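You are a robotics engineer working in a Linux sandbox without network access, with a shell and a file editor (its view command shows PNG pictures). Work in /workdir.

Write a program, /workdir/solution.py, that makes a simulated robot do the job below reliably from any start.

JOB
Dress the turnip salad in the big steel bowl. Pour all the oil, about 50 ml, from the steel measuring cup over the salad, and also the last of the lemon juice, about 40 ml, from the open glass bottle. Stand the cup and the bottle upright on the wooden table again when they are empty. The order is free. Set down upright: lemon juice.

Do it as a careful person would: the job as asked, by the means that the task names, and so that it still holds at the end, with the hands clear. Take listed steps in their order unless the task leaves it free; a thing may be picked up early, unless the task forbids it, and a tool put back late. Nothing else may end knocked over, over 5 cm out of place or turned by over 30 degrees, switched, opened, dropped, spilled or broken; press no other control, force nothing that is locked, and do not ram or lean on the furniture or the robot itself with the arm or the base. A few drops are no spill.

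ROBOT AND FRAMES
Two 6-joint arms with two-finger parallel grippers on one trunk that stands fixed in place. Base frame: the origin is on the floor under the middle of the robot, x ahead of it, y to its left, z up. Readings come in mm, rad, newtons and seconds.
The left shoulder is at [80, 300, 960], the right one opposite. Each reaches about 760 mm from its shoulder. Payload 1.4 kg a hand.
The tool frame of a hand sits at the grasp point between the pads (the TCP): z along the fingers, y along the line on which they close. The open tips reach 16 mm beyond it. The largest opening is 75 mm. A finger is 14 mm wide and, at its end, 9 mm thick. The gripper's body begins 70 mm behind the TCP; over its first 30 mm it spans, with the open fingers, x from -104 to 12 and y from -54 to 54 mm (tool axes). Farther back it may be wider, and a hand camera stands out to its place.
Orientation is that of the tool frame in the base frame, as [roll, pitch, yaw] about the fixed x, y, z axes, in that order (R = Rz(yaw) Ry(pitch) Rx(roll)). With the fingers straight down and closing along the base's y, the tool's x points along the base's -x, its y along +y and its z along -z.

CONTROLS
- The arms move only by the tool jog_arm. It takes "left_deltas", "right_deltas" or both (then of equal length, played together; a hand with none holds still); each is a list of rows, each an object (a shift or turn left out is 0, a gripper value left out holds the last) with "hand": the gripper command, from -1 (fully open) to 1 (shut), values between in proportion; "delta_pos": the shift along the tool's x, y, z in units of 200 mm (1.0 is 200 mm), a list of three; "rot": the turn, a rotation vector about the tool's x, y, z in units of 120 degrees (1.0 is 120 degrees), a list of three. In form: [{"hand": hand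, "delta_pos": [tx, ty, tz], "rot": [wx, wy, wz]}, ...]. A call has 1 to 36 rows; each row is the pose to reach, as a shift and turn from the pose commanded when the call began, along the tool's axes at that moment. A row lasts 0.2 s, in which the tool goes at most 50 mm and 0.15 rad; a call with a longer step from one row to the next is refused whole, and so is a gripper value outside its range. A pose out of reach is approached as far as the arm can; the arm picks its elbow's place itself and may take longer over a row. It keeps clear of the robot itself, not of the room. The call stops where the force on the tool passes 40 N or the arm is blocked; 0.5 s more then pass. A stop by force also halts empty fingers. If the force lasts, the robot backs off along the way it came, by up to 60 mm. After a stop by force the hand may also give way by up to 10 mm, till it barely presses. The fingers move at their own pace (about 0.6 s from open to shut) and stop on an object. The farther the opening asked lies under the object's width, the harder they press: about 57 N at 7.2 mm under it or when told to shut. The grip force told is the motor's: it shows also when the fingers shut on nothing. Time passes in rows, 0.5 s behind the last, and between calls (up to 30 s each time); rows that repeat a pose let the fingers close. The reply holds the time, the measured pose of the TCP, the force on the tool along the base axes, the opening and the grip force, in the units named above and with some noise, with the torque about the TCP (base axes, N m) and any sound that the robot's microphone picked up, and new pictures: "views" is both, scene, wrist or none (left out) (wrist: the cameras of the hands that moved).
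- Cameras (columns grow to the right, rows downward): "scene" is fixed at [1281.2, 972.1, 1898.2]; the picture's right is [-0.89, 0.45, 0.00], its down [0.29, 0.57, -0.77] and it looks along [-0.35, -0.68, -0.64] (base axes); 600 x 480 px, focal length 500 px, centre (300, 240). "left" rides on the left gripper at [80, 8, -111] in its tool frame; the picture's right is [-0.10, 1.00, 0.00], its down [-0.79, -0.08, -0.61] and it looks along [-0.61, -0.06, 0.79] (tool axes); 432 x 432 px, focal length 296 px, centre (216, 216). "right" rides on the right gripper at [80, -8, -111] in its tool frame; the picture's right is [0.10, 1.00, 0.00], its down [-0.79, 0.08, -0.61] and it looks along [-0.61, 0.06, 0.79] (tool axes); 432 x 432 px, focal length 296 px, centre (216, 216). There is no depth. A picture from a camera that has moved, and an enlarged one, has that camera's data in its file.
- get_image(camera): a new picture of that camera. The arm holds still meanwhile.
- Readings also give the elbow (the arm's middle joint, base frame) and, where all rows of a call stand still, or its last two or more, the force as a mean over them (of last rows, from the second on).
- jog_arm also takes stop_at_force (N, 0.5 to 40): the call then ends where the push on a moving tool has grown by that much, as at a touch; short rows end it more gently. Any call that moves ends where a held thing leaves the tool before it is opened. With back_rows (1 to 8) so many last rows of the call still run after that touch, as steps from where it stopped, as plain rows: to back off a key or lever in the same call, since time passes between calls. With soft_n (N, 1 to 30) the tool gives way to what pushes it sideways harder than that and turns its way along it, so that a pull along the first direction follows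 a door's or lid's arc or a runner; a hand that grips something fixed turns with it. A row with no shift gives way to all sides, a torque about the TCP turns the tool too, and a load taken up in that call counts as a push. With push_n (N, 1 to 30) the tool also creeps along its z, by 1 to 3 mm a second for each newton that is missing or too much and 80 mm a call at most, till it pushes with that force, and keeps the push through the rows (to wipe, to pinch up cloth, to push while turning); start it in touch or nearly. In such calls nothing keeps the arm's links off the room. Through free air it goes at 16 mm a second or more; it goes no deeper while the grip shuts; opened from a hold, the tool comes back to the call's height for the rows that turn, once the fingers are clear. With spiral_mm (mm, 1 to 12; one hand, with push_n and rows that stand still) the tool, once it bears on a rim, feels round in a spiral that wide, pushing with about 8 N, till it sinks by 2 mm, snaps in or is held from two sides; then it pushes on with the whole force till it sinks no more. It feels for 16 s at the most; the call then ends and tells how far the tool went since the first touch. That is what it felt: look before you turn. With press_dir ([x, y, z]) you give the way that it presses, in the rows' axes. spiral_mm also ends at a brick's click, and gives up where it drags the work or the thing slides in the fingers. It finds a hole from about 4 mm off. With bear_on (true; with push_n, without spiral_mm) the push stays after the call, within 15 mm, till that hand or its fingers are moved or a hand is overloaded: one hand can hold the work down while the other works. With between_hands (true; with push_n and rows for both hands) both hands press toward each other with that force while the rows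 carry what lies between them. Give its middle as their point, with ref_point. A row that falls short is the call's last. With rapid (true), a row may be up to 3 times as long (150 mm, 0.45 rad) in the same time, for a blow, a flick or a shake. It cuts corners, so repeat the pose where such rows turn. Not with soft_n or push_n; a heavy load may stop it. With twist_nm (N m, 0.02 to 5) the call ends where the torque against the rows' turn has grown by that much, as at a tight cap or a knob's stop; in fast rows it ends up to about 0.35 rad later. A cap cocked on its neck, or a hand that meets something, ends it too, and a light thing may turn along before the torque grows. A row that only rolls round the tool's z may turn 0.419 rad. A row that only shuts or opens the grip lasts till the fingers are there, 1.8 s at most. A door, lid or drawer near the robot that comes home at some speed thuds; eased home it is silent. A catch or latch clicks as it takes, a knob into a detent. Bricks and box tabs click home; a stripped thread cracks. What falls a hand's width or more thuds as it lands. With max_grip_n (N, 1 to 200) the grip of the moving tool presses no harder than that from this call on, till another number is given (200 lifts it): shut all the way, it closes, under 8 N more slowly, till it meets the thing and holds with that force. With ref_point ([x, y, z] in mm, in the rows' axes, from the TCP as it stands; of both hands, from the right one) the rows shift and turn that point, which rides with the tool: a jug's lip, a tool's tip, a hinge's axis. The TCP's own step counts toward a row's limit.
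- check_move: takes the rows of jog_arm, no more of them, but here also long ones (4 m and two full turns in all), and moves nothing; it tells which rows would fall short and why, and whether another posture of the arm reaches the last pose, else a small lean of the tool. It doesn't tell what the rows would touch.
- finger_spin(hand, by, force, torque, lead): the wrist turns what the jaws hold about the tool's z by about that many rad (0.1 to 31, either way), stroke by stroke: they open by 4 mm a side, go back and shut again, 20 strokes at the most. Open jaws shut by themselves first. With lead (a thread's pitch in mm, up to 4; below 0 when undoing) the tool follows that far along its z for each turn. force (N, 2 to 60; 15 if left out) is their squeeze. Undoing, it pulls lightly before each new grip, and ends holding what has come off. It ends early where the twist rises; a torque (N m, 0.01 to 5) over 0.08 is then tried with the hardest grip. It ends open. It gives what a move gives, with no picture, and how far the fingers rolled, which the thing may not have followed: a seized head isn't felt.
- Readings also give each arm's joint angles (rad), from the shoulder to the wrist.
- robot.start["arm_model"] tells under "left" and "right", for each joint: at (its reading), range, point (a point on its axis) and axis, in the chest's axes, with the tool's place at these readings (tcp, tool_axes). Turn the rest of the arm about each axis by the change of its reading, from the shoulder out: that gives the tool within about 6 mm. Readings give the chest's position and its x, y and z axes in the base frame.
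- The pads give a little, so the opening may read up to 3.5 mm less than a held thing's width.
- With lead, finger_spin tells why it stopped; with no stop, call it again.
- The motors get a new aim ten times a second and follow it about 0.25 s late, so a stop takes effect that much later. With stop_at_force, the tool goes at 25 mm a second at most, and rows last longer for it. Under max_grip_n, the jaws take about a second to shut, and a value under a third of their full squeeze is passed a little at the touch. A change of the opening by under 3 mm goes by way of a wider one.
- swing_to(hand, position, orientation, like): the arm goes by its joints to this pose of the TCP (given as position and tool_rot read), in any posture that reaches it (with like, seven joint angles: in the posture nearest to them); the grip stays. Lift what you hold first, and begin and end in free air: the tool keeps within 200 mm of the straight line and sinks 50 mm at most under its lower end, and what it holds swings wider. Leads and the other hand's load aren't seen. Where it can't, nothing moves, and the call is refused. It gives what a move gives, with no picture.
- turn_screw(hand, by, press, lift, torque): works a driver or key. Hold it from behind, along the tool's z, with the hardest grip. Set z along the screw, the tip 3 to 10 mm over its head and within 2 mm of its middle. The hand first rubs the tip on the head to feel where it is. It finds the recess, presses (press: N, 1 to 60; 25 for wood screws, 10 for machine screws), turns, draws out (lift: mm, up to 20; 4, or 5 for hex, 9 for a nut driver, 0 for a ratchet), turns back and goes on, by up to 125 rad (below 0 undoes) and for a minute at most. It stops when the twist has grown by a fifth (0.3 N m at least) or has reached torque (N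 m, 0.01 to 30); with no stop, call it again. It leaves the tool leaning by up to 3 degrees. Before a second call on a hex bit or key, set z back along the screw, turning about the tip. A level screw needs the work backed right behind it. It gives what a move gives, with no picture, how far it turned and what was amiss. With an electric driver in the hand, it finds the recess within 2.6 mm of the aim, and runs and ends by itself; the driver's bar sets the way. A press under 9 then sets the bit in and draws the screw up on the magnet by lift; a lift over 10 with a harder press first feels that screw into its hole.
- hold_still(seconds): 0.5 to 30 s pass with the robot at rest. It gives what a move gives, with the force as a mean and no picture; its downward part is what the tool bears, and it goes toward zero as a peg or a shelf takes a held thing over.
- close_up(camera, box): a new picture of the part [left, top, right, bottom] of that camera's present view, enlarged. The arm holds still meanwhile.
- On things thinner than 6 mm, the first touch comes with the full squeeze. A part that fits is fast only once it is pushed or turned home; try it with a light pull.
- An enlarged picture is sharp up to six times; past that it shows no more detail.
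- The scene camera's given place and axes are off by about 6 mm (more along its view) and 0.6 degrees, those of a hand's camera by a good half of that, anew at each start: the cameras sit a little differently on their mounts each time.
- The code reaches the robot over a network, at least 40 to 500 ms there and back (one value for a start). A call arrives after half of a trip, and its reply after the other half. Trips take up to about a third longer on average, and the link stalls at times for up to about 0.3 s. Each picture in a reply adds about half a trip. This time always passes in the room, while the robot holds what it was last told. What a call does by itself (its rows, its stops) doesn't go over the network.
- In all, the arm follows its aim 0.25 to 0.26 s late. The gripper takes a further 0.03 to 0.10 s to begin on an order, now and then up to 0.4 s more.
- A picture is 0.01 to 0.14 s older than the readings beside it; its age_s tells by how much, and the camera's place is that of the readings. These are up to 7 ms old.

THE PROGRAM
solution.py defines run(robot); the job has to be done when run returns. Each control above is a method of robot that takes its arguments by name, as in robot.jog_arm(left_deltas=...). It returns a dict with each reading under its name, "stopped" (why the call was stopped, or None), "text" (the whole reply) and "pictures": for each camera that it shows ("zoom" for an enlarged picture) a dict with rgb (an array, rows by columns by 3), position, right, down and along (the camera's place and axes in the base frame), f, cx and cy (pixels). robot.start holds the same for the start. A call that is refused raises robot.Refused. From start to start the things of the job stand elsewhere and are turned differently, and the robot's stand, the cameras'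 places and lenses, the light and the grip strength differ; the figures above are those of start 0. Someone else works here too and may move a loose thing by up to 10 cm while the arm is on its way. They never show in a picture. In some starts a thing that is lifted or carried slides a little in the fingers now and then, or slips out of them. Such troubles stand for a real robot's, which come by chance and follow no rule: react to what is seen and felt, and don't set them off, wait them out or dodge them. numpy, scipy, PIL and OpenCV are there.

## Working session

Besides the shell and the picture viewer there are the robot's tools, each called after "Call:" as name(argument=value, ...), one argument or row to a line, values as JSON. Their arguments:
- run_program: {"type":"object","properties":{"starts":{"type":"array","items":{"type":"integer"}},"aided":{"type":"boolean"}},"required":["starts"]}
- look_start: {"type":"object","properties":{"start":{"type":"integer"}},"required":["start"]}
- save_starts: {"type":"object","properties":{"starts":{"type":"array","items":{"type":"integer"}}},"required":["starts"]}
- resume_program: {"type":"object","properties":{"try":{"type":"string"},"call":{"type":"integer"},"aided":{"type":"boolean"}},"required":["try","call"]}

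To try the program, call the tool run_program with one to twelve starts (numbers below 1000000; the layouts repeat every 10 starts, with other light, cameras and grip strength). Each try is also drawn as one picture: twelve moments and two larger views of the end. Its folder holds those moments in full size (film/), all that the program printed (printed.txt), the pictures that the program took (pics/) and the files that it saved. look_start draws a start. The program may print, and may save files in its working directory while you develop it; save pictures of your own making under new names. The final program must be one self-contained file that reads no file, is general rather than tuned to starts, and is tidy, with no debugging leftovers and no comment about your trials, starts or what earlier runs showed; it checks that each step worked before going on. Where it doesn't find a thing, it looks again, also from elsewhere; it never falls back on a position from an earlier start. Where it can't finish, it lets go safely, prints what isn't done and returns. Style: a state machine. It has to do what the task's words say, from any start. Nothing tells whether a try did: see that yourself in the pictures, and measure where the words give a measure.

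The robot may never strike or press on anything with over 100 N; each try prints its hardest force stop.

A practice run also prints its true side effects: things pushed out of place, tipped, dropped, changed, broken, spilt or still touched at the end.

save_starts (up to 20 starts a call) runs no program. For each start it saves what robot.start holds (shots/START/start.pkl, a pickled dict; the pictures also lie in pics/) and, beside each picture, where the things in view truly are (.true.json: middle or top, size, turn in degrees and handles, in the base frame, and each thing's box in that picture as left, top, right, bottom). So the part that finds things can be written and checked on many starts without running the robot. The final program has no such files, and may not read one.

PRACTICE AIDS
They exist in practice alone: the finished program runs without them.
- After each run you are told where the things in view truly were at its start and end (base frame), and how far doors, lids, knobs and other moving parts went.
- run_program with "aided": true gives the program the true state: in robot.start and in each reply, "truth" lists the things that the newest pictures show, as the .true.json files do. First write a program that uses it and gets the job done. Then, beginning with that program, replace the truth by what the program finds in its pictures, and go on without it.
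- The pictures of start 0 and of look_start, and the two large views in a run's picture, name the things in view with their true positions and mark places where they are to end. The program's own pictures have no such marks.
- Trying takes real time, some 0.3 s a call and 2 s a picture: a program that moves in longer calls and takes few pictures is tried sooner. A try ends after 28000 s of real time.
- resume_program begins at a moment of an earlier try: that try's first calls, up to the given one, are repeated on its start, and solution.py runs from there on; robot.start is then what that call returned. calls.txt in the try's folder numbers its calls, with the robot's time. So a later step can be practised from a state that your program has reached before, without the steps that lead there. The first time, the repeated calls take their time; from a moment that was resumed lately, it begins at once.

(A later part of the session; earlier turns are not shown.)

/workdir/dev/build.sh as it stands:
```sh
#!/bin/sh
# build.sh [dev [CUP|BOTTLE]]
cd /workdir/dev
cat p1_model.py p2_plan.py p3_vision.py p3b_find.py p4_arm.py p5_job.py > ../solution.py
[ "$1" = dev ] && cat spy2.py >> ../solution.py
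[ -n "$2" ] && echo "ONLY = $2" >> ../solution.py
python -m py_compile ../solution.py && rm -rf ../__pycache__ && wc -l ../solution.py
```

```bash
cd /workdir/dev; ./build.sh; cat p1_model.py
```

```text
1594 ../solution.py
"""Dress the salad: pour the oil from the measuring cup and the lemon juice from the bottle.

The scene camera finds the bowl, the cup and the bottle. Each vessel is then taken by the nearer hand, guided by
that hand's camera, tipped empty over the bowl, stood down by touch and looked at again. The class Job at the end
of the file is the state machine that does this.

Lengths are in mm and angles in rad, in the robot's base frame. A pose is a pair (position, rotation), and a path
is the same pair with a leading axis.
"""
from dataclasses import dataclass
from enum import Enum, auto
from functools import cached_property
from itertools import product

import cv2
import numpy as np
from scipy import ndimage, sparse
from scipy.sparse.csgraph import dijkstra
from scipy.spatial.transform import Rotation

rad = np.radians
UP = np.array([0.0, 0.0, 1.0])
ATTEMPTS = 4


def insist(robot, control, **arguments):
    """Call a control that moves nothing, and call it again if the controller refuses or breaks it off."""
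    for _ in range(ATTEMPTS - 1):
        try:
            return getattr(robot, control)(**arguments)
        except robot.Refused as refusal:
            print(f'{control} was refused: {refusal}')
    return getattr(robot, control)(**arguments)


# ---------------------------------------------------------------- geometry

def turn(axis, angle):
    """Rotation matrices about the axis 'x', 'y' or 'z', for one angle or an array of them."""
    angle = np.asarray(angle, float)
    i = 'xyz'.index(axis)
    j, k = (i + 1) % 3, (i + 2) % 3
    R = np.zeros(angle.shape + (3, 3))
    R[..., i, i] = 1
    R[..., j, j] = R[..., k, k] = np.cos(angle)
    R[..., k, j] = np.sin(angle)
    R[..., j, k] = -np.sin(angle)
    return R


def rotate(R, v):
    return (R @ np.asarray(v, float)[..., None])[..., 0]


def place(pose, points):
    """Points (n, 3) of a frame, as seen from outside it; the pose may be an array of poses."""
    return pose[0][..., None, :] + points @ np.swapaxes(pose[1], -1, -2)


def compose(a, b):
    return a[0] + rotate(a[1], b[0]), a[1] @ b[1]


def invert(pose):
    back = np.swapaxes(pose[1], -1, -2)
    return -rotate(back, pose[0]), back


def shifted(pose, by):
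    return pose[0] + by, pose[1]


def unit(v):
    return v / np.maximum(np.linalg.norm(v, axis=-1, keepdims=True), 1e-9)


def circle(radius, z, n):
    a = np.arange(n) * 2 * np.pi / n
    return np.c_[radius * np.cos(a), radius * np.sin(a), np.full(n, float(z))]


def grid(*axes):
    return [a.ravel() for a in np.meshgrid(*axes, indexing='ij')]


def tilt_of(R):
    return np.arccos(np.clip(R[..., 2, 2], -1, 1))


def angle_between(Ra, Rb):
    return np.arccos(np.clip(((Ra * Rb).sum((-1, -2)) - 1) / 2, -1, 1))


def line(a, b, step=12.0, step_angle=0.06):
    """The poses on the straight way from a (left out) to b."""
    spin = Rotation.from_matrix(a[1].T @ b[1]).as_rotvec()
    n = int(np.ceil(max(np.linalg.norm(b[0] - a[0]) / step, np.linalg.norm(spin) / step_angle, 1)))
    f = np.arange(1, n + 1)[:, None] / n
    return a[0] + f * (b[0] - a[0]), a[1] @ Rotation.from_rotvec(f * spin).as_matrix()


def join(*paths):
    return np.concatenate([p[0] for p in paths]), np.concatenate([p[1] for p in paths])


def through(*poses):
    return join(*[line(a, b) for a, b in zip(poses, poses[1:])])


def pick(path, index):
    return path[0][index], path[1][index]


def backward(path):
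    return pick(path, slice(None, None, -1))


def lean_of(R):
    """The least rotation that takes the vertical to the frame's z."""
    return Rotation.from_rotvec(tilt_of(R) * unit(np.cross(UP, R[:, 2]))).as_matrix()


def ramp(value, low, high):
    return np.clip((value - low) / (high - low), 0, 1)


def best_apart(points, score, apart, count):
    """The indices of the points with the best scores, leaving out those close to a better one."""
    best, score = [], score.astype(float)
    while len(best) < count and np.isfinite(score.max()):
        best.append(np.argmax(score))
        score[np.linalg.norm(points - points[best[-1]], axis=1) < apart] = -np.inf
    return best


# ---------------------------------------------------------------- the arms

UPPER_ARM, FOREARM, WRIST_LINK, FOREARM_BEND = 264.0, 252.3, 74.0, 0.240
SHOULDER_OFFSET = 20.0
WRIST_TO_TCP = np.array([44.0, 0.0, 166.3])
JOINT_LOW = np.array([-2.58, -1.536, 0.035, -1.536, -1.536, -2.059])
JOINT_HIGH = np.array([2.58, 2.059, 3.054, 1.536, 1.536, 2.059])
OPEN_WIDTH, SHUT_WIDTH = 75.0, 0.3


class ArmModel:
    """Kinematics and bulk of one arm. Joints: swing, shoulder, elbow, wrist pitch, wrist yaw, roll."""

    def __init__(self, side):
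        self.side = side
        self.sign = 1.0 if side == 'left' else -1.0
        self.base = np.array([60.0, 300.0 * self.sign, 960.0])
        along = unit(np.array([-0.61, -0.06 * self.sign, 0.79]))
        right = unit(np.cross([-0.79, -0.08 * self.sign, -0.61], along))
        self.camera = np.array([80.0, 8.0 * self.sign, -111.0]), np.c_[right, np.cross(along, right), along]

    def joints(self, pose):
        """The joint angles at the poses, and how far they stay inside their limits (below 0: out of reach)."""
        wrist = pose[0] - pose[1] @ WRIST_TO_TCP - self.base
        swing = np.arctan2(wrist[..., 1], wrist[..., 0])
        M = turn('z', -swing) @ pose[1]
        pitch = (np.arctan2(M[..., 0, 2], M[..., 2, 2]) + np.pi / 2) % (2 * np.pi) - np.pi / 2
        yaw = -np.arcsin(np.clip(M[..., 1, 2], -1, 1))
        roll = np.arctan2(M[..., 1, 0], M[..., 1, 1])
        out = np.hypot(wrist[..., 0], wrist[..., 1]) - SHOULDER_OFFSET - WRIST_LINK * np.sin(pitch)
        up = wrist[..., 2] - WRIST_LINK * np.cos(pitch)
        span = np.hypot(out, up)
        bend = np.arccos(np.clip((span ** 2 - UPPER_ARM ** 2 - FOREARM ** 2) / (2 * UPPER_ARM * FOREARM), -1, 1))
        shoulder = np.arctan2(out, up) - np.arctan2(FOREARM * np.sin(bend), UPPER_ARM + FOREARM * np.cos(bend))
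        elbow = bend + FOREARM_BEND
        q = np.stack([swing, shoulder, elbow, pitch - shoulder - elbow, yaw, roll], -1)
        room = np.minimum(q - JOINT_LOW, JOINT_HIGH - q).min(-1)
        return q, np.minimum(room, (UPPER_ARM + FOREARM - span) / 150)

    def links(self, q):
        """The elbow, the forearm's end, the wrist's middle and the axes of the wrist link."""
        swing = turn('z', q[..., 0])
        shoulder = self.base + SHOULDER_OFFSET * swing[..., 0]
        elbow = shoulder + UPPER_ARM * (swing @ turn('y', q[..., 1]))[..., 2]
        end = elbow + FOREARM * (swing @ turn('y', q[..., 1] + q[..., 2] - FOREARM_BEND))[..., 2]
        axes = swing @ turn('y', q[..., 1] + q[..., 2] + q[..., 3])
        return elbow, end, end + WRIST_LINK * axes[..., 2], axes

    def pose(self, q):
        _, _, wrist, axes = self.links(q)
        R = axes @ turn('x', q[..., 4]) @ turn('z', q[..., 5])
        return wrist + R @ WRIST_TO_TCP, R

    def hand_balls(self, opening):
        """Balls (x, y, z, radius) in the tool frame that fill the hand; the first six are the fingers' ends."""
        finger = [(0, 4, 10, 7), (-2, 6, -8, 9), (-6, 9, -28, 12), (-30, 8, -36, 10),
                  (-8, 17, -55, 15), (-45, 17, -55, 15), (-82, 12, -58, 12)]
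        balls = [(x, s * (opening / 2 + y), z, r) for x, y, z, r in finger for s in (1, -1)]
        balls += [(x, y, -85, 16) for x in (-89, -46, -3) for y in (-39, 0, 39)]
        balls += [(-44, 0, -120, 33), (-44, 0, -160, 35), (20, 0, -115, 9), (50, 0, -113, 9),
                  (82, 8 * self.sign, -113, 20)]
        return np.array(balls, float)

    def balls(self, pose, opening):
        """Centres and radii of balls that fill the hand, the wrist and the forearm at the poses."""
        hand = self.hand_balls(opening)
        elbow, end, wrist, axes = self.links(self.joints(pose)[0])
        arm = np.stack([wrist - 55 * axes[..., 0], end, (2 * end + elbow) / 3, (end + 2 * elbow) / 3], -2)
        return np.concatenate([place(pose, hand[:, :3]), arm], -2), np.r_[hand[:, 3], 45, 45, 35, 35]

    def in_view(self, local):
        """Whether points, given in the hand camera's frame, lie in its picture and clear of the open fingers."""
        depth = np.maximum(local[..., 2], 1.0)
        u, v = self.sign * local[..., 0] / depth, local[..., 1] / depth
        above = v < -0.14 - 0.05 * u + 0.85 * np.maximum(np.abs(u) - 0.33, 0)
        between = (np.abs(u - 0.015 - 0.06 * v) < 0.215 + 0.03 * v) & (v < 0.33)
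        return (np.abs(u) < 0.72) & (v > -0.72) & (above | between) & (local[..., 2] > 20)

    def swing_path(self, a, b):
        """The way from pose a (left out) to pose b with all joints turning evenly."""
        qa, qb = self.joints(a)[0], self.joints(b)[0]
        n = int(np.ceil(np.abs(qb - qa).max() / 0.03)) + 1
        return self.pose(qa + np.arange(1, n + 1)[:, None] / n * (qb - qa))

    def aimed(self, position, pitch, yaw=0.0):
        """A pose with level jaws whose fingers point down (pitch 0) or are raised toward the heading yaw."""
        return np.asarray(position, float), turn('z', yaw) @ turn('y', np.pi - pitch)

    def rest(self):
        return self.aimed([290.0, 330.0 * self.sign, 1150.0], rad(45))


# ---------------------------------------------------------------- the things

HANDLE_END, HANDLE_HALF_WIDTH, HANDLE_HEIGHT = 126.0, 9.5, 50.0
CUP_TAPER = rad(3)
CLUTTER_HEIGHT = 50.0
USUAL_TABLE_HEIGHT = 890.0


@dataclass(frozen=True, eq=False)
class Thing:
    """A thing's frame has the origin under its middle, z up and x along its handle."""
    name: str
    radius: float
    height: float


@dataclass(frozen=True, eq=False)
class Vessel(Thing):
    contents: str
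    mouth_radius: float
    grip_point: np.ndarray
    slants: np.ndarray      # the fingers' angles from the vertical for grasping it, the firmest first
    held_width: tuple       # the least and the greatest opening of the gripper while it is held well
    pouring_width: float    # a pour that has begun goes on down to this opening
    slides: tuple           # narrower openings, and how far it has slid down in the fingers at each
    balls: np.ndarray       # (x, y, z, radius) of balls that fill it
    safe_tilt: float        # nothing runs out up to this tilt, with a wide margin
    flow_tilt: float        # from here on it may run
    empty_tilt: float
    drain_seconds: float
    throw: float            # how far beyond the lip the stream lands


def with_radius(points, radius):
    return np.c_[points, np.full(len(points), float(radius))]


BOWL = Thing('salad bowl', 122.0, 126.0)
CUP = Vessel('measuring cup', 39.0, 52.0, contents='oil', mouth_radius=38.0,
             grip_point=np.array([0, 0, 50.0]), slants=rad([34, 40, 46, 52]),
             held_width=(3.7, 10.0), pouring_width=1.0, slides=((1.0, 3.7), (29, 19)),
             balls=np.r_[with_radius(circle(33, 46, 10), 7), with_radius(circle(30, 6, 10), 8),
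                         [(85, 0, HANDLE_HEIGHT, 9), (117, 0, HANDLE_HEIGHT, 9)]],
             safe_tilt=rad(20), flow_tilt=rad(33), empty_tilt=rad(116), drain_seconds=6.0, throw=5.0)
BOTTLE = Vessel('bottle', 30.0, 188.0, contents='lemon juice', mouth_radius=11.0,
                grip_point=np.array([0, 0, 82.0]), slants=rad([65, 60, 70]),
                held_width=(55.0, 62.0), pouring_width=55.0, slides=((25, 35, 50, 57), (93, 70, 50, 33)),
                balls=np.r_[with_radius(circle(21, 8, 6), 10),
                            [(0, 0, z, r) for z, r in ((35, 31), (65, 31), (95, 31), (120, 29), (150, 20), (176, 16))]],
                safe_tilt=rad(45), flow_tilt=rad(75), empty_tilt=rad(134), drain_seconds=4.0, throw=22.0)


def cylinder_distance(points, radius, height):
    side = np.linalg.norm(points[..., :2], axis=-1) - radius
    top = points[..., 2] - height
    return np.hypot(np.maximum(side, 0), np.maximum(top, 0)) + np.minimum(np.maximum(side, top), 0)


def handle_distance(points, radii):
    nearest = np.clip(points, [CUP.radius, -HANDLE_HALF_WIDTH, HANDLE_HEIGHT],
                      [HANDLE_END, HANDLE_HALF_WIDTH, HANDLE_HEIGHT])
    return np.linalg.norm(points - nearest, axis=-1) - radii


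def gaps_to(thing, pose, centres, radii):
    """The gaps between balls and a standing thing."""
    local = (centres - pose[0]) @ pose[1]
    if thing is BOWL:
        width = np.interp(local[..., 2] + radii, [0, 50, 100], [88, 108, BOWL.radius])
        return cylinder_distance(local, width, BOWL.height) - radii
    if thing is BOTTLE:
        body, neck = cylinder_distance(local, BOTTLE.radius, 130), cylinder_distance(local, 17, BOTTLE.height)
        return np.minimum(body, neck) - radii
    return np.minimum(cylinder_distance(local, CUP.radius, CUP.height) - radii, handle_distance(local, radii))


@dataclass
class Table:
    """The table's height, and the poses of the things known to stand on it."""
    height: float
    standing: dict

    @property
    def bowl(self):
        return self.standing[BOWL][0]

    @property
    def unknown_height(self):
        """How tall the things may be whose places are not known."""
        return max([CLUTTER_HEIGHT] + [thing.height for thing in (BOWL, CUP, BOTTLE) if thing not in self.standing])

    def spot(self, position):
        return np.r_[position[:2], self.height]

    def put(self, thing, pose):
        self.standing[thing] = self.spot(pose[0]), pose[1]

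    def set_height(self, height):
        self.height = height
        for thing, pose in self.standing.items():
            self.put(thing, pose)

    def clearance(self, centres, radii, skip=None):
        """The least gap between the balls and a standing thing."""
        gap = np.full(centres.shape[:-2], 1000.0)
        for thing, pose in self.standing.items():
            if thing is not skip:
                gap = np.minimum(gap, gaps_to(thing, pose, centres, radii).min(-1))
        return gap

    def headroom(self, centres, radii):
        return (centres[..., 2] - radii - self.height).min(-1)
```

```bash
cd /workdir/dev; cat p2_plan.py
```

```text
# ---------------------------------------------------------------- planning

JOINT_ROOM = 0.07           # plans stay so far inside the joints' limits
RIM_GAP = 42.0              # the hand and its load stay so far above the bowl's rim
LIFT = 40.0                 # a vessel leaves the table and comes back to it straight, from this height
OFF_CENTRE = ((10, 0.0), (32, 1.5), (52, 4.0), (72, 12.0))  # how far short of the bowl's middle to pour, and the cost


@dataclass
class Grasp:
    """The tool's pose in the standing vessel's frame, and the vessel's pose in the tool frame once it is held."""
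    tool: tuple
    hold: tuple
    approach: np.ndarray    # shifts from the grasp to the places from which the hand looks on its way in


@dataclass
class Pour:
    carry: tuple            # from the lifted vessel to above the bowl
    tip: tuple              # from there to the full tilt
    cost: float

    def tipping(self, hold, low, high):
        """The part of the tipping during which the vessel's tilt lies between two angles."""
        tilt = np.maximum.accumulate(tilt_of(self.tip[1] @ hold[1]))
        return pick(self.tip, slice(np.searchsorted(tilt, low), max(np.searchsorted(tilt, high), 1)))


def loaded_balls(arm, path, vessel, hold):
    centres, radii = arm.balls(path, vessel.held_width[1])
    load = place(compose(path, hold), vessel.balls[:, :3])
    return np.concatenate([centres, load], -2), np.r_[radii, vessel.balls[:, 3]]


def cup_grasps(slant):
    """Pinches of the wall, clear of the oil, with the fingers slanting along it; the handle is too thin to hold."""
    around, flip = grid(rad(np.arange(40, 321, 8)), [0, np.pi])
    wall = turn('z', around - np.pi / 2)
    R = wall @ turn('x', -CUP_TAPER) @ turn('z', flip) @ turn('y', np.pi - slant)
    position = rotate(wall, [0, CUP.radius - 3, CUP.height - 16]) + 5 * R[..., 2] * [1, 1, 0]
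    return (position, R), np.tile(50 * UP, (len(R), 1, 1))


def bottle_grasps(slant):
    """Grasps round the body from all sides, with the fingers sloping down a little."""
    heading = turn('z', rad(np.arange(-180, 180, 6)))
    ahead = heading[..., 0]
    approach = np.stack([up * UP - back * ahead for back, up in ((155, 65), (115, 32), (80, 10), (50, 0))], 1)
    return (BOTTLE.grip_point + 0 * ahead, heading @ turn('y', np.pi - slant)), approach


def rate_grasps(arm, table, vessel, tool, approach):
    """A cost for each grasp's tight spots; infinite where it is out of reach or would touch something."""
    stand = table.standing[vessel]
    at = compose(stand, tool)
    near = approach[:, -1]
    room, gap, own_gap, low = np.inf, np.inf, np.inf, np.inf
    for offset in (0 * near, near / 2, LIFT * UP + 0 * near, *np.swapaxes(approach, 0, 1)):
        pose = shifted(at, offset)
        centres, radii = arm.balls(pose, OPEN_WIDTH)
        room = np.minimum(room, arm.joints(pose)[1])
        gap = np.minimum(gap, table.clearance(centres, radii, skip=vessel))
        own_gap = np.minimum(own_gap, gaps_to(vessel, stand, centres, radii)[..., 14:].min(-1))
        if vessel is CUP:
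            own_gap = np.minimum(own_gap, handle_distance((centres - stand[0]) @ stand[1], radii).min(-1))
        beyond = centres[..., 6:, 0] + radii[6:] > stand[0][0] + 60
        floor = table.height + np.where(beyond, CLUTTER_HEIGHT - 5, 20)
        low = np.minimum(low, (centres[..., 6:, 2] - radii[6:] - floor).min(-1))
    cost = (np.maximum(0.3 - room, 0) * 8 + np.maximum(40 - gap, 0) / 4 + np.maximum(20 - own_gap, 0) / 8
            + np.maximum(10 - low, 0) / 10 + np.abs(arm.joints(at)[0][..., 4]) * (3 if vessel is BOTTLE else 0.5))
    return np.where((room > JOINT_ROOM) & (gap > 8) & (own_gap > 6) & (low > 0), cost, np.inf)


def plan_grasp(arm, table, vessel):
    """The grasp that is best for taking the vessel and for emptying it, if possible with reach to spare; or None."""
    for off_centre, slant in product((OFF_CENTRE[:2], OFF_CENTRE), vessel.slants):
        tool, approach = cup_grasps(slant) if vessel is CUP else bottle_grasps(slant)
        cost, options = rate_grasps(arm, table, vessel, tool, approach), []
        for _ in range(7):
            i = np.argmin(cost)
            if not np.isfinite(cost[i]) or len(options) == 3:
                break
            grasp = Grasp(pick(tool, i), invert(pick(tool, i)), approach[i])
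            lifted = shifted(compose(table.standing[vessel], grasp.tool), LIFT * UP)
            pour = plan_pour(arm, table, vessel, grasp.hold, lifted, off_centre)
            if pour:
                options.append((cost[i] + pour.cost / 5, grasp))
            cost[angle_between(tool[1], tool[1][i]) < rad(20 if pour else 10)] = np.inf
        if options:
            return min(options, key=lambda option: option[0])[1]
    return None


def wrist_rotation(wrist):
    return turn('y', wrist[..., 0]) @ turn('x', wrist[..., 1]) @ turn('z', wrist[..., 2])


def neighbours(shape):
    """All pairs of neighbouring nodes of a grid, as two arrays of flat indices."""
    nodes = np.stack(grid(*[np.arange(n) for n in shape]), -1)
    beside = nodes[:, None] + np.stack(grid(*[[-1, 0, 1]] * len(shape)), -1)
    inside = ((beside >= 0) & (beside < shape)).all(-1)
    return np.nonzero(inside)[0], np.ravel_multi_index(beside[inside].T, shape)


def smoothed(corners, n):
    """So many points along the line through the corners, rounded off, with its ends kept."""
    share = np.linspace(0, len(corners) - 1, n)
    points = np.stack([np.interp(share, np.arange(len(corners)), c) for c in corners.T], -1)
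    padded = np.pad(points, ((15, 15), (0, 0)), 'reflect', reflect_type='odd')
    return ndimage.gaussian_filter1d(padded, 3.5, axis=0)[15:-15]


def pouring_poses(arm, table, vessel, hold, wrist, nearer):
    """Tool poses with the given wrist angles (pitch, yaw, roll) that put the vessel's lip over the bowl,
    nearer to the arm than its middle by so much, and as low as the bowl's rim and the table allow.
    Returns the poses and the lip's places."""
    M = wrist_rotation(wrist)
    axis = (M @ hold[1])[..., 2]
    downhill = axis * axis[..., 2:] - UP
    downhill = downhill / np.maximum(np.linalg.norm(downhill, axis=-1, keepdims=True), 0.6)
    reach = M @ hold[0] + vessel.height * axis + vessel.mouth_radius * downhill
    # Until the flow may start, the lip can stay back toward the shoulder, which saves reach.
    early = vessel.flow_tilt - np.arccos(np.clip(axis[..., 2:], -1, 1))
    to = table.bowl[:2] - arm.base[:2]
    ahead = turn('z', np.arctan2(to[1], to[0]))
    back = np.maximum(np.interp(early, rad([-25, 0, 8, 25]), [0, 55, 75, 120]), nearer)
    back = back + nearer * ramp(early, 0, rad(18))
    to = to - back * unit(to) - vessel.throw * rotate(ahead, axis)[..., :2]
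    aside = (M @ WRIST_TO_TCP + reach)[..., 1] / np.linalg.norm(to, axis=-1)
    swing = turn('z', np.arctan2(to[..., 1], to[..., 0]) - np.arcsin(np.clip(aside, -1, 1)))
    rim = table.height + BOWL.height + RIM_GAP
    lip = np.concatenate([arm.base[:2] + to, np.full_like(early, rim)], -1)
    pose = lip - rotate(swing, reach), swing @ M
    centres, radii = loaded_balls(arm, pose, vessel, hold)
    outside = np.linalg.norm(centres[..., :2] - table.bowl[:2], axis=-1) - BOWL.radius - radii
    floor = np.maximum(rim - 1.5 * np.maximum(outside - 25, 0), table.height + CLUTTER_HEIGHT + 20)
    rise = np.maximum((floor + radii - centres[..., 2]).max(-1), 0)[..., None] * UP
    return shifted(pose, rise), lip + rise


def rate_pouring(arm, table, vessel, hold, pose, lip):
    """A cost for each pouring pose; infinite where it is out of reach, touches something or wets the hand."""
    room = arm.joints(pose)[1]
    gap = table.clearance(*loaded_balls(arm, pose, vessel, hold), skip=vessel)
    R = pose[1] @ hold[1]
    flowing = tilt_of(R) > vessel.flow_tilt
    centres, radii = arm.balls(pose, vessel.held_width[1])
    offset = centres - lip[..., None, :]
    offset[..., 2] = np.maximum(offset[..., 2], 0)
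    dry = np.where(flowing, (np.linalg.norm(offset, axis=-1) - radii).min(-1), np.inf)
    over_handle = flowing & (vessel is CUP) & (-R[..., 2, 0] > 0.5 * np.hypot(R[..., 2, 0], R[..., 2, 1]))
    drop = np.where(flowing, lip[..., 2] - table.height - BOWL.height, 0)
    cost = drop / 25 + np.maximum(0.25 - room, 0) * 10 + np.maximum(50 - dry, 0) / 8
    return np.where((room > JOINT_ROOM) & (gap > 15) & (dry > 25) & ~over_handle, cost, np.inf)


def plan_carry(arm, table, vessel, hold, start, end):
    """A clear way for the held vessel between a place just above the table and a place above the bowl."""
    first, last = compose(start, hold), compose(end, hold)
    inward = unit((arm.base - first[0]) * [1, 1, 0])
    away = unit((first[0] - table.bowl) * [1, 1, 0])
    rise = max(last[0][2] - first[0][2], 0)
    spin = Rotation.from_matrix(first[1].T @ last[1]).as_rotvec()
    start_gap = table.clearance(*loaded_balls(arm, start, vessel, hold), skip=vessel)
    best, best_cost = None, np.inf
    for turned, pull, push, extra in zip(*grid([0, 0.5, 1], [0, 60, 120], [0, 50], [0, 20])):
        via = (first[0] + (rise + extra) * UP + pull * inward + push * away,
               first[1] @ Rotation.from_rotvec(turned * spin).as_matrix())
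        steps = [shifted(first, 0.4 * rise * UP)] if turned == 0 else []
        path = compose(through(first, *steps, via, last), invert(hold))
        centres, radii = loaded_balls(arm, path, vessel, hold)
        room, gap = arm.joints(path)[1].min(), table.clearance(centres, radii, skip=vessel).min()
        if room > JOINT_ROOM - 0.03 and gap > min(15, start_gap - 3) and table.headroom(centres, radii).min() > 15:
            cost = len(path[0]) / 20 + max(0.2 - room, 0) * 15 + max(30 - gap, 0) / 5 + turned + (pull + push) / 60
            if cost < best_cost:
                best, best_cost = path, cost
    return best


def plan_pour(arm, table, vessel, hold, start, off_centre=OFF_CENTRE):
    """How to bring the held vessel from the tool pose start over the bowl and tip it empty, or None.
    The tipping is the cheapest way through a grid of wrist angles along which the tilt keeps growing."""
    axes = rad(np.arange(30, 181, 7.5)), rad(np.arange(-80, 81, 8)), rad(np.linspace(-112, 112, 23))
    wrist = np.stack(grid(*axes), -1)
    tilt = tilt_of(wrist_rotation(wrist) @ hold[1])
    cost, nearer = np.full(len(wrist), np.inf), np.zeros(len(wrist))
    for distance, penalty in off_centre:
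        todo = np.flatnonzero((tilt < vessel.empty_tilt + rad(10)) & (cost > 3 + penalty))
        pose, lip = pouring_poses(arm, table, vessel, hold, wrist[todo], distance)
        ok = arm.joints(pose)[1] > JOINT_ROOM
        rated = rate_pouring(arm, table, vessel, hold, pick(pose, ok), lip[ok]) + penalty
        better = rated < cost[todo[ok]]
        cost[todo[ok][better]], nearer[todo[ok][better]] = rated[better], distance
    ends = np.flatnonzero(np.isfinite(cost) & (tilt > vessel.empty_tilt))
    starts = np.flatnonzero(np.isfinite(cost) & (tilt < vessel.safe_tilt))
    if not len(ends) or not len(starts):
        return None
    a, b = neighbours([len(axis) for axis in axes])
    a, b = pick((a, b), np.isfinite(cost[a] + cost[b]) & (tilt[b] > tilt[a] + rad(1)))
    weight = np.linalg.norm(wrist[b] - wrist[a], axis=1) * (cost[a] + cost[b] + 2)
    graph = sparse.csr_matrix((weight, (b, a)), (len(wrist), len(wrist)))
    to_go, onward, _ = dijkstra(graph, indices=ends, min_only=True, return_predecessors=True)
    first = pouring_poses(arm, table, vessel, hold, wrist[starts], nearer[starts, None])[0]
    total = to_go[starts] + 2 * cost[starts] + 2 * angle_between(first[1], start[1]) + 12 * tilt[starts]
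    for i in best_apart(wrist[starts], -total, rad(18), 6):
        nodes = [starts[i]]
        while onward[nodes[-1]] >= 0:
            nodes.append(onward[nodes[-1]])
        way = smoothed(np.c_[wrist[nodes], ndimage.maximum_filter1d(nearer[nodes], 3)], 60)
        tip = pouring_poses(arm, table, vessel, hold, way[:, :3], way[:, 3:])[0]
        tip[0][:, 2] = ndimage.uniform_filter1d(ndimage.maximum_filter1d(tip[0][:, 2], 5), 5, mode='nearest')
        if arm.joints(tip)[1].min() < JOINT_ROOM / 2:
            continue
        if table.clearance(*loaded_balls(arm, tip, vessel, hold), skip=vessel).min() < 12:
            continue
        carry = plan_carry(arm, table, vessel, hold, start, pick(tip, 0))
        if carry is not None:
            return Pour(carry, tip, total[i])
    return None


def plan_travel(arm, table, start, end):
    """A way for the open hand that keeps as clear of the table and of each thing as its ends allow, or None."""
    def gaps(path):
        centres, radii = arm.balls(path, OPEN_WIDTH)
        things = [gaps_to(thing, pose, centres, radii).min() for thing, pose in table.standing.items()]
        return np.array(things + [table.headroom(centres, radii).min() - table.unknown_height])

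    raised = [np.array([0, -lean, -fold, lean + fold, 0, 0]) for lean, fold in ((0.25, 0), (0.3, 0.25), (0.6, 0))]
    qa, qb = arm.joints(start)[0], arm.joints(end)[0]
    vias = [[]] + [[q + lift] for lift in raised for q in (qb, qa, (qa + qb) / 2)]
    vias += [[qa + lift, qb + lift] for lift in raised]
    paths = []
    for via in vias:
        poses = [start] + [arm.pose(np.clip(q, JOINT_LOW + 0.12, JOINT_HIGH - 0.12)) for q in via] + [end]
        paths.append(join(*[arm.swing_path(a, b) for a, b in zip(poses, poses[1:])]))
    for wanted in (80, 50, 25):
        need = np.minimum(np.minimum(gaps(start), gaps(end)) - 3, wanted)
        for path in paths:
            if (gaps(path) > need).all():
                return path
    return None


def plan_overview(arm, table, points, aside=0.0):
    """A pose well clear of everything from which the hand's camera shows the points, or None.
    It looks from the side of the shoulder, turned by aside."""
    middle = points.mean(0)
    distance, slope, veer, nod = grid(np.arange(200, 481, 35), rad(np.arange(15, 71, 5)), rad(np.arange(-45, 46, 15)),
                                      rad([14, 19, 24]))
    heading = turn('z', np.arctan2(*(middle - arm.base)[1::-1]) + aside + veer)
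    eye = middle - distance[:, None] * (heading @ turn('y', slope))[..., 0]
    R = heading @ turn('y', np.pi / 2 + slope + nod)
    poses = eye - R @ arm.camera[0], R
    local = place(invert(compose(poses, arm.camera)), points)
    centres, radii = arm.balls(poses, OPEN_WIDTH)
    room = arm.joints(poses)[1]
    # The hand's true aim is off by some degrees, so the points should stay in view with the camera nodding.
    seen = np.mean([arm.in_view(local @ turn('x', error)).mean(-1) for error in rad([-6, 0, 6])], axis=0)
    gap, headroom = table.clearance(centres, radii), table.headroom(centres, radii)
    cost = (16 * (1 - seen) + distance / 100 + np.maximum(0.2 - room, 0) * 8 + np.abs(veer) - 3 * slope
            + ramp(gap, 130, 70) * 2)
    usable = (room > JOINT_ROOM) & (gap > 70) & (headroom > table.unknown_height + 50) & (seen > 0.4)
    return pick(poses, np.argmin(np.where(usable, cost, np.inf))) if usable.any() else None


def plan_return(arm, table, vessel, hold, home, start):
    """The tool's pose for standing the vessel on a free place at or beside its old one, and the way to just
    above there; or None."""
    aside = np.array([0, np.sign(home[0][1] - table.bowl[1]), 0])
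    for distance in (0, 25, 50, 75, 100):
        spot = shifted(home, distance * aside)
        if table.clearance(*arm.balls(spot, OPEN_WIDTH), skip=vessel) < 2:
            continue
        if table.clearance(*loaded_balls(arm, spot, vessel, hold), skip=vessel) < 5:
            continue
        above = shifted(spot, LIFT * UP)
        path = plan_carry(arm, table, vessel, hold, above, start)
        if path is not None:
            return spot, join(backward(path), line(pick(path, 0), above))
    return None
```

```bash
cd /workdir/dev; cat p3_vision.py p3b_find.py
```

```text
# ---------------------------------------------------------------- seeing

class View:
    """A picture with its camera. For a hand's camera, the part that the fingers may cover counts as unseen."""

    def __init__(self, picture, arm=None, shift=0.0):
        self.pose = np.asarray(picture['position']) + shift, np.c_[picture['right'], picture['down'], picture['along']]
        self.focal, self.centre = picture['f'], np.array([picture['cx'], picture['cy']])
        self.rgb = np.ascontiguousarray(picture['rgb'], np.float32) / 255
        self.size = np.array(self.rgb.shape[1::-1])
        self.free = np.ones(self.rgb.shape[:2], np.float32)
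        self.lean_slack = rad(4) if arm else rad(0.5)
        if arm:
            self.free *= arm.in_view(100 * self.rays(1))
        self.fields = {}

    def rays(self, step):
        u, v = np.meshgrid(*[(np.arange(0.5, n, step) - c) / self.focal for n, c in zip(self.size, self.centre)])
        return np.dstack([u, v, np.ones_like(u)])

    def points_at_height(self, z, step, up=UP):
        """Where a grid of pixels meets a level plane, if up is how the vertical appears."""
        rays = self.rays(step).reshape(-1, 3) @ self.pose[1].T
        along = (z - self.pose[0][2]) / np.where(np.abs(rays @ up) < 0.02, np.inf, rays @ up)
        return (self.pose[0] + along[:, None] * rays)[along > 0]

    def project(self, points):
        local = (points - self.pose[0]) @ self.pose[1]
        return self.centre + self.focal * local[..., :2] / np.maximum(local[..., 2:], 1.0)

    def pixels_per_mm(self, point):
        return self.focal / max((point - self.pose[0]) @ self.pose[1][:, 2], 30.0)

    @staticmethod
    def sample(image, pixels):
        flat = (pixels - 0.5).astype(np.float32).reshape(-1, pixels.shape[-2], 2)
        parts = [cv2.remap(image, flat[i:i + 30000], None, cv2.INTER_LINEAR) for i in range(0, len(flat), 30000)]
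        return np.concatenate(parts).reshape(pixels.shape[:-1] + image.shape[2:])

    def at(self, image, pose, points):
        return self.sample(image, self.project(place(pose, points)))

    def average(self, image, pose, points):
        """The image's mean over those of the points that are in view."""
        pixels = self.project(place(pose, points))
        seen = self.sample(self.free, pixels)
        return (self.sample(image, pixels) * seen).sum(-1) / np.maximum(seen.sum(-1), len(points) / 6)

    @cached_property
    def gradients(self):
        lab = cv2.GaussianBlur(cv2.cvtColor(self.rgb, cv2.COLOR_RGB2Lab) * np.float32([1, 1.5, 1.5]), (0, 0), 1.0)
        return cv2.Scharr(lab, -1, 1, 0) / 32, cv2.Scharr(lab, -1, 0, 1) / 32

    @cached_property
    def warmth(self):
        """About 0 for steel, and well above it for wood, salad and oil."""
        red, _, blue = cv2.split(cv2.GaussianBlur(self.rgb, (0, 0), 1.0))
        return (red - blue) / (red + blue + 0.1)

    @cached_property
    def steel(self):
        """From 0 to 1: how much greyer than the table's wood each pixel is."""
        wood = max(np.percentile(self.warmth[self.free > 0], 75), 0.2)
        return ramp(self.warmth / wood, 0.9, 0.55)

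    @cached_property
    def salad(self):
        """From 0 to 1: how yellow and full of edges it is round each pixel."""
        gx, gy = self.gradients
        busy = cv2.GaussianBlur(np.hypot(gx[..., 0], gy[..., 0]), (0, 0), 3)
        return ramp(busy, 1.0, 2.5) * ramp(self.warmth, 0.15, 0.3)

    @cached_property
    def yellowness(self):
        """Above 0 for oil and juice, below it for the redder wood."""
        red, green, blue = cv2.split(cv2.GaussianBlur(self.rgb, (0, 0), 1.0))
        return (2 * green - red - blue) / (red + green + blue + 0.1)

    @cached_property
    def greenness(self):
        red, green, blue = cv2.split(cv2.GaussianBlur(self.rgb, (0, 0), 0.6))
        return (green - np.maximum(red, blue)) / (red + green + blue + 0.15)

    @cached_property
    def pattern(self):
        """From -1 to 1: how much lighter each pixel is than those round it, whatever the light."""
        grey = np.log(self.rgb.mean(-1) + 0.05)
        return np.tanh((cv2.GaussianBlur(grey, (0, 0), 2) - cv2.GaussianBlur(grey, (0, 0), 6)) / 0.04) * self.free

    def edges(self, spread):
        """The edges' directions as doubled angles, scaled by the contrast nearby and spread over so many pixels."""
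        if spread not in self.fields:
            gx, gy = self.gradients
            power = (gx * gx + gy * gy).sum(-1)
            scale = np.sqrt(power + 1e-6) * (np.sqrt(cv2.GaussianBlur(power, (0, 0), 5)) + 1.0)
            field = np.dstack([(gx * gx - gy * gy).sum(-1), 2 * (gx * gy).sum(-1)]) * (self.free / scale)[..., None]
            self.fields[spread] = cv2.GaussianBlur(field, (0, 0), spread) * float(np.sqrt(1 + spread ** 2 / 2))
        return self.fields[spread]

    def trace(self, pose, outline):
        """The pixels of an outline's points, and its normals there."""
        pixels = self.project(place(pose, outline[0]))
        ahead = unit(self.project(place(pose, outline[0] + outline[1])) - pixels)
        return pixels, ahead[..., ::-1] * [-1, 1]

    def edge_strength(self, pixels, normals, spread):
        field, nx, ny = self.sample(self.edges(spread), pixels), normals[..., 0], normals[..., 1]
        return field[..., 0] * (nx * nx - ny * ny) + field[..., 1] * 2 * nx * ny

    def match(self, pose, outline, spread, least_seen=0.7):
        """How much of the outline's visible part lies on edges, from about 0 to 1."""
        pixels, normals = self.trace(pose, outline)
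        seen = np.maximum(self.sample(self.free, pixels).mean(-1), least_seen)
        return np.tanh(self.edge_strength(pixels, normals, spread)).mean(-1) / seen

    def snap(self, poses, outline, width, height, height_slack):
        """Draw the poses onto the edges within width pixels of the outline, and toward standing on the table."""
        position, R = poses
        stiffness = np.diag(np.array([300, 300, 300, self.lean_slack, self.lean_slack, 1.0]) ** -2.0)
        for width in np.geomspace(max(width, 2.5), 2.5, 10):
            pixels, normals = self.trace((position, R), outline)
            offsets = np.linspace(-width, width, 15)
            across = pixels[..., None, :] + offsets[:, None] * normals[..., None, :]
            strength = np.maximum(self.edge_strength(across, normals[..., None, :], 0.7 if width < 9 else 1.5), 0)
            pull = strength ** 3 * np.exp(-2.5 * (offsets / width) ** 2) + 1e-4
            miss = (pull * offsets).sum(-1) / pull.sum(-1)
            weight = np.tanh(3 * pull.max(-1)) / (1 + (2.5 * miss / width) ** 2) / (0.5 * width) ** 2
            points = place((position, R), outline[0])
            local = (points - self.pose[0]) @ self.pose[1]
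            depth = np.maximum(local[..., 2:], 1.0)
            slope = np.concatenate([normals, -(normals * local[..., :2]).sum(-1, keepdims=True) / depth], -1)
            slope = slope @ self.pose[1].T * self.focal / depth
            J = np.concatenate([slope, np.cross(points - position[:, None], slope)], -1)
            up, away = R[..., 2], position - self.pose[0]
            J = np.concatenate([J, np.c_[up, np.cross(up, away)][:, None]], 1)
            miss = np.c_[miss, height - self.pose[0][2] - (away * up).sum(-1)]
            weight = np.c_[weight, np.full(len(up), height_slack ** -2.0)]
            target = np.einsum('kni,kn->ki', J, weight * miss) - np.c_[0 * up, np.cross(UP, up)] @ stiffness
            step = np.linalg.solve(np.einsum('kni,kn,knj->kij', J, weight, J) + stiffness, target[..., None])[..., 0]
            position, R = position + step[:, :3], Rotation.from_rotvec(step[:, 3:]).as_matrix() @ R
        return position, R


def hoop(radius, z, n):
    """An outline is a pair: points, and short steps along the line from each."""
    points = circle(radius, z, n)
    return points, np.cross(UP, points) * 0.1 / radius


def polyline(corners, n):
    corners = np.asarray(corners, float)
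    length = np.r_[0, np.cumsum(np.linalg.norm(np.diff(corners, axis=0), axis=1))]
    s = (np.arange(n) + 0.5) / n * length[-1]
    here, ahead = [np.stack([np.interp(t, length, c) for c in corners.T], -1) for t in (s, s + 0.1)]
    return here, ahead - here


def disc(radius, z):
    return np.concatenate([circle(radius * k / 3, z, 6 * k) for k in (1, 2, 3)])


def turned_away(view, poses):
    """The poses, turned about their own z so that their x points away from the camera."""
    away = rotate(np.swapaxes(poses[1], 1, 2), poses[0] - view.pose[0])
    return poses[0], poses[1] @ turn('z', np.arctan2(away[:, 1], away[:, 0]))


class Appearance:
    """How a thing shows in pictures: a level circle to search for, further outlines, and its colours."""
    radius = height = 0.0
    contour = details = ()              # further outlines to search for, and outlines for the final fit alone
    surroundings = None                 # points that an enlarged picture of it should take in
    enough = enough_by_hand = 1.0       # the least scores for a sighting by the scene camera and by a hand's

    def __init__(self):
        self.circle = hoop(self.radius, self.height, 64)
        self.shape = join(self.circle, *self.contour)
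        self.outline = join(self.shape, *self.details)

    def colours(self, view, poses):
        """From 0 to 1: how well the colours fit."""
        raise NotImplementedError

    def turned(self, view, poses):
        """The poses, turned about their own z so that the details fit."""
        return poses

    def score(self, view, poses, spread):
        return view.match(poses, self.shape, spread) * self.colours(view, poses)

    def top(self, pose):
        return pose[0] + self.height * pose[1][:, 2]

    def spread(self, view, foot):
        return float(np.clip(np.round(self.radius * view.pixels_per_mm(foot + self.height * UP) / 14), 1, 8))

    @staticmethod
    def fine(spread):
        return max(0.7, spread / 4)

    def search(self, view, near, reach):
        """The likeliest poses within reach of a place on the table, best first, each with its score."""
        spread = self.spread(view, near)
        across = unit(np.cross(near - view.pose[0], UP))
        guesses = []
        for nod in (-1.3, 0, 1.3) if view.lean_slack > rad(1) else (0,):
            R = Rotation.from_rotvec(nod * view.lean_slack * across).as_matrix()
            feet = view.points_at_height(near[2] + self.height, 1.5 * spread, R[:, 2]) - self.height * R[:, 2]
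            feet = feet[np.linalg.norm((feet - near)[:, :2], axis=1) < reach]
            guesses.append((feet, np.tile(R, (len(feet), 1, 1))))
        poses = join(*guesses)
        if not len(poses[0]):
            return []
        poses = self.facing(view, poses)
        score = view.match(poses, pick(self.shape, slice(0, None, 4)), spread) + self.colours(view, poses)
        poses = pick(poses, best_apart(poses[0], score, self.radius / 3, 12))
        poses = view.snap(poses, self.shape, 3 * spread, near[2], 15)
        poses = view.snap(self.turned(view, poses), self.outline, 2 * spread, near[2], 15)
        return self.ranked(view, poses, spread, near[2])

    def ranked(self, view, poses, spread, height):
        fine = self.fine(spread)
        score = self.score(view, poses, fine)
        above_table = view.pose[0][2] + ((poses[0] - view.pose[0]) * poses[1][..., 2]).sum(-1) - height
        rank = score * (0.5 + view.match(poses, self.outline, fine)) * (1 - 0.2 * ramp(np.abs(above_table), 25, 60))
        return [(pick(poses, i), score[i]) for i in best_apart(poses[0], rank, 2 * self.radius, 4)]

    def refit(self, view, pose, height):
        """The best fit round about the pose, and its score: parts of an outline may have caught on wrong edges."""
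        random, spread = np.random.default_rng(0), self.spread(view, pose[0])
        for _ in range(2):
            top = self.top(pose)
            lean = Rotation.from_rotvec(random.normal(0, 0.8 * view.lean_slack, (3000, 3)) * [1, 1, 0]).as_matrix()
            deeper = (top - view.pose[0]) * random.normal(0, 0.09, (3000, 1))
            tops = top + deeper + random.normal(0, self.radius / 10, (3000, 3))
            poses = tops + rotate(lean, pose[0] - top), lean @ pose[1]
            rough = view.match(poses, self.outline, max(spread / 2, 1.5))
            poses = join(pick(pose, None), pick(poses, best_apart(poses[0], rough, self.radius / 8, 16)))
            pose, score = self.ranked(view, view.snap(poses, self.outline, 1.5 * spread, height, 15), spread, height)[0]
        return pose, score

    def track(self, view, guess, slack):
        """The pose close to the guess that fits a picture from nearby, which may show only a part, and its score."""
        random = np.random.default_rng(0)
        middle = guess[0] + self.grip_point @ guess[1].T
        lean = Rotation.from_rotvec(random.normal(0, view.lean_slack * min(slack / 12, 1), (6000, 3))).as_matrix()
        poses = middle + random.normal(0, slack, (6000, 3)) + rotate(lean, guess[0] - middle), lean @ guess[1]
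        poses = self.facing(view, poses)
        poses = pick(poses, best_apart(poses[0], self.close_score(view, poses, 4.0), 2.0, 32))
        poses = view.snap(poses, self.close_outline, 14, guess[0][2], 25)
        score = self.close_score(view, poses, 1.0)
        astray = np.linalg.norm(place(poses, self.grip_point[None])[:, 0] - middle, axis=1) / slack
        best = np.argmax(score - 0.004 * astray ** 2)
        return pick(poses, best), score[best]

    def facing(self, view, poses):
        return poses


class BowlLook(Appearance):
    """The step in its wall and the salad's edge look much like the rim, so the wall's contour has to fit as well."""
    radius, height = BOWL.radius, BOWL.height - 1.5
    steps = join(pick(hoop(111, 106, 48), np.r_[-10:11]), pick(hoop(113.5, 105.5, 48), np.r_[14:35]))
    wall = join(*[polyline([(r * np.cos(rad(around)), side * r * np.sin(rad(around)), z) for r, around, z in (
        (77, 158, 7), (81.5, 142, 12), (85, 131, 17), (87.3, 126, 22), (92.7, 121, 35), (97, 118, 47),
        (102.2, 113, 62), (106.7, 108, 84))], 32) for side in (1, -1)])
    contour, details = (wall,), (hoop(113, BOWL.height - 1, 48), steps)
    behind_near_rim = np.stack(grid([-100, -80, -60, -40], [-45, -22, 0, 22, 45], [height]), -1)
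    surroundings = circle(160, height, 12)
    enough, enough_by_hand = 0.5, 0.65

    def colours(self, view, poses):
        return ramp(view.average(view.salad, poses, self.behind_near_rim), 0.05, 0.25)

    def facing(self, view, poses):
        return turned_away(view, poses)


class CupLook(Appearance):
    radius, height = 39.3, 51.5
    handle = polyline([(x, y, HANDLE_HEIGHT) for x, y in (
        (48, 8.2), (80, 8.2), (100, 9.2), (115, 10.1), (121, 8.3), (124.5, 4), (125.3, 0),
        (124.5, -4), (121, -8.3), (115, -10.1), (100, -9.2), (80, -8.2), (48, -8.2))], 48)
    details = (handle,)
    close_outline = join(hoop(radius, height, 64), handle)
    grip_point = CUP.grip_point
    surroundings = circle(150, height, 12)
    enough, enough_by_hand, enough_close = 0.6, 0.75, 0.5
    empty_below = 0.012

    def colours(self, view, poses):
        return ramp(view.average(view.steel, poses, disc(32, self.height)), 0.1, 0.45)

    def handle_score(self, view, poses, spread):
        blade = np.array([(x, y, HANDLE_HEIGHT) for x in range(52, 120, 11) for y in (-4, 4)])
        return view.match(poses, self.handle, spread) * (0.5 + 0.5 * view.average(view.steel, poses, blade))

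    def turned(self, view, poses):
        R = poses[1][:, None] @ turn('z', rad(np.arange(0, 360, 1.5)))
        score = self.handle_score(view, (poses[0][:, None], R), min(self.spread(view, poses[0][0]), 3.0))
        return poses[0], R[np.arange(len(R)), score.argmax(1)]

    def score(self, view, poses, spread):
        rim = view.match(poses, self.circle, spread) * self.colours(view, poses)
        return np.sqrt(ramp(rim, 0, 1) * ramp(self.handle_score(view, poses, spread), 0, 1))

    def close_score(self, view, poses, spread):
        return view.match(poses, self.close_outline, spread, 0.3) * self.colours(view, poses)

    def liquid(self, view, pose):
        """How much yellower the inside is low down than near the rim, as far as it shows through the opening."""
        eye = (view.pose[0] - pose[0]) @ pose[1]
        wall = np.concatenate([circle(36, z, 48) for z in range(2, 46, 2)] + [disc(30, 2)])
        through_rim = wall + (eye - wall) * (self.height - wall[:, 2:]) / (eye[2] - wall[:, 2:])
        wall = wall[np.hypot(*through_rim[:, :2].T) < self.radius - 4]
        low, high = wall[wall[:, 2] < 12], wall[wall[:, 2] > 24]
        if len(low) < 5:
            return 0.0
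        return np.median(view.at(view.yellowness, pose, low)) - np.median(view.at(view.yellowness, pose, high))


class BottleLook(Appearance):
    """The glass hardly shows, but the green ring on its neck does, and so do the label and the juice."""
    radius, height = 15.5, 165.0
    juice = join(hoop(27.3, 21, 24), hoop(27.3, 3.5, 24))
    label = join(hoop(30, 42, 24), hoop(30, 105, 24))
    details = (juice, label)
    sides = join(*[polyline([(-4, s * r, low), (-4, s * r, high)], n)
                   for s in (1, -1) for r, low, high, n in ((27, 4, 21, 8), (29.7, 25, 105, 14))])
    close_outline = join(hoop(radius, height, 32), juice, sides, hoop(30, 42, 16), hoop(30, 105, 16))
    grip_point = BOTTLE.grip_point
    surroundings = np.r_[circle(45, 0, 6), circle(45, 190, 6)]
    enough, enough_by_hand, enough_close = 0.55, 0.5, 0.38
    empty_below = 0.016

    def colours(self, view, poses):
        inside, on, outside = [view.at(view.greenness, poses, circle(r, self.height, 12)) for r in (6, 13.8, 22)]
        return ramp(ramp(on - np.maximum(inside, outside), 0.005, 0.035).mean(-1), 0.1, 0.75)

    def facing(self, view, poses):
        return turned_away(view, poses)

    def close_score(self, view, poses, spread):
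        return view.match(poses, self.close_outline, spread, 0.6)

    def slide(self, view, pose, later):
        """How far the bottle, held at this pose in the view, has slid down in a later picture by the same hand.
        The label's pattern tells, on the near side or through the glass."""
        pose = self.facing(view, pick(pose, None))
        side, around, z = grid([-30, 30], rad(np.linspace(-36, 36, 19)), np.arange(36, 112))
        label = np.c_[side * np.cos(around), side * np.sin(around), z]
        down, back, nod = grid(np.arange(-9, 46, 1.5), [-4, 0, 4], rad([-6, 0, 6]))
        lean = turn('y', nod)
        moves = self.grip_point + np.outer(back, [1, 0, 0]) - rotate(lean, self.grip_point + np.outer(down, UP)), lean
        was, now = view.at(view.pattern, pose, label)[0], view.at(later.pattern, compose(pose, moves), label)
        return down[np.argmax(now @ was / (np.linalg.norm(now, axis=1) + 1))]

    def liquid(self, view, pose):
        """How much yellower the foot is than the table beside it."""
        pose = pick(self.facing(view, (pose[0][None], pose[1][None])), 0)
        inside, beside = [np.stack(grid([-15, -5, 5], across, [5, 10]), -1)
                          for across in ([-12, -4, 4, 12], [-48, -40, 40, 48])]
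        return np.median(view.at(view.yellowness, pose, inside)) - np.median(view.at(view.yellowness, pose, beside))


LOOKS = {BOWL: BowlLook(), CUP: CupLook(), BOTTLE: BottleLook()}


@dataclass
class Sighting:
    view: View
    apparent: tuple         # the pose that fits the picture; it leans as much as the camera's aim is off
    stand: tuple            # the same, set level
    score: float

    def on_table(self, thing, height):
        """The stand, moved along the line of sight until it is on a table of this height."""
        ray = LOOKS[thing].top(self.stand) - self.view.pose[0]
        return shifted(self.stand, ray * (height - self.stand[0][2]) / ray[2])

    def refutes(self, thing, earlier):
        """Whether this pose fits the picture clearly better than that of an earlier sighting by the same fixed camera.
        Where a part of the thing is hidden, a pose beside the right one may fit a little better."""
        look, pose = LOOKS[thing], shifted(earlier.apparent, self.view.pose[0] - earlier.view.pose[0])
        return self.score > look.score(self.view, pick(pose, None), look.fine(look.spread(self.view, pose[0])))[0] + 0.2


def levelled(thing, apparent, pivot):
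    """The pose of a standing thing that appears to lean, with the lean taken out by a turn about the pivot."""
    back = lean_of(apparent[1]).T
    return pivot + back @ (apparent[0] - pivot), back @ apparent[1] if thing is CUP else np.eye(3)


class Eyes:
    """The cameras: a hand's where an arm is named, else the scene camera."""

    def __init__(self, robot):
        self.robot = robot
        self.scene_shift = np.zeros(3)

    def whole(self, arm):
        return View(insist(self.robot, 'get_image', camera=arm.side)['pictures'][arm.side], arm)

    def enlarged(self, whole, arm, points):
        pixels = whole.project(points)
        half = np.clip((np.ptp(pixels, axis=0) / whole.size).max() / 2, 1 / 12, 0.48) * whole.size
        middle = np.clip((pixels.min(0) + pixels.max(0)) / 2, half, whole.size - half)
        box = np.r_[middle - half, middle + half].round().astype(int).tolist()
        picture = insist(self.robot, 'close_up', camera=arm.side if arm else 'scene', box=box)['pictures']['zoom']
        return View(picture, arm, 0.0 if arm else self.scene_shift)

    def guesses(self, look, whole, arm, near, reach):
        """Poses worth a closer look. A hand's camera tries an enlarged view of the expected place first."""
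        if arm:
            around = circle(look.radius + 65, 0, 8) @ whole.pose[1].T
            views = [self.enlarged(whole, arm, near + look.height * UP + around), whole]
        else:
            views = [self.enlarged(whole, arm, near + circle(reach + look.radius, look.height, 12))]
        return [pose for view in views for pose, score in look.search(view, near, reach)[:3] if score > 0.1]

    def find(self, thing, near, reach, arm=None):
        """A sighting of the thing, standing within reach of a place on the table, or None."""
        look = LOOKS[thing]
        whole = self.whole(arm) if arm else View(self.robot.start['pictures']['scene'], shift=self.scene_shift)
        for guess in self.guesses(look, whole, arm, near, reach):
            view = self.enlarged(whole, arm, place(guess, look.surroundings))
            for pose, _ in look.search(view, np.r_[look.top(guess)[:2], near[2]], 80 + look.radius / 2)[:1]:
                pose, score = look.refit(view, pose, near[2])
                stand = levelled(thing, pose, arm.measured[0] if arm else look.top(pose))
                likely = tilt_of(pose[1]) < rad(12) and np.linalg.norm(stand[0] - near) < reach + 50
                if likely and score > (look.enough_by_hand if arm else look.enough):
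                    return Sighting(view, pose, stand, score)
        return None
```

```bash
cd /workdir; cmp solution.py dev/old/v21/solution.py && echo same; awk 'length>120' solution.py | wc -l; grep -n -i "open(\|pickle\|truth\|debug\|trial\|start [0-9]" solution.py
```

```text
same
0
```

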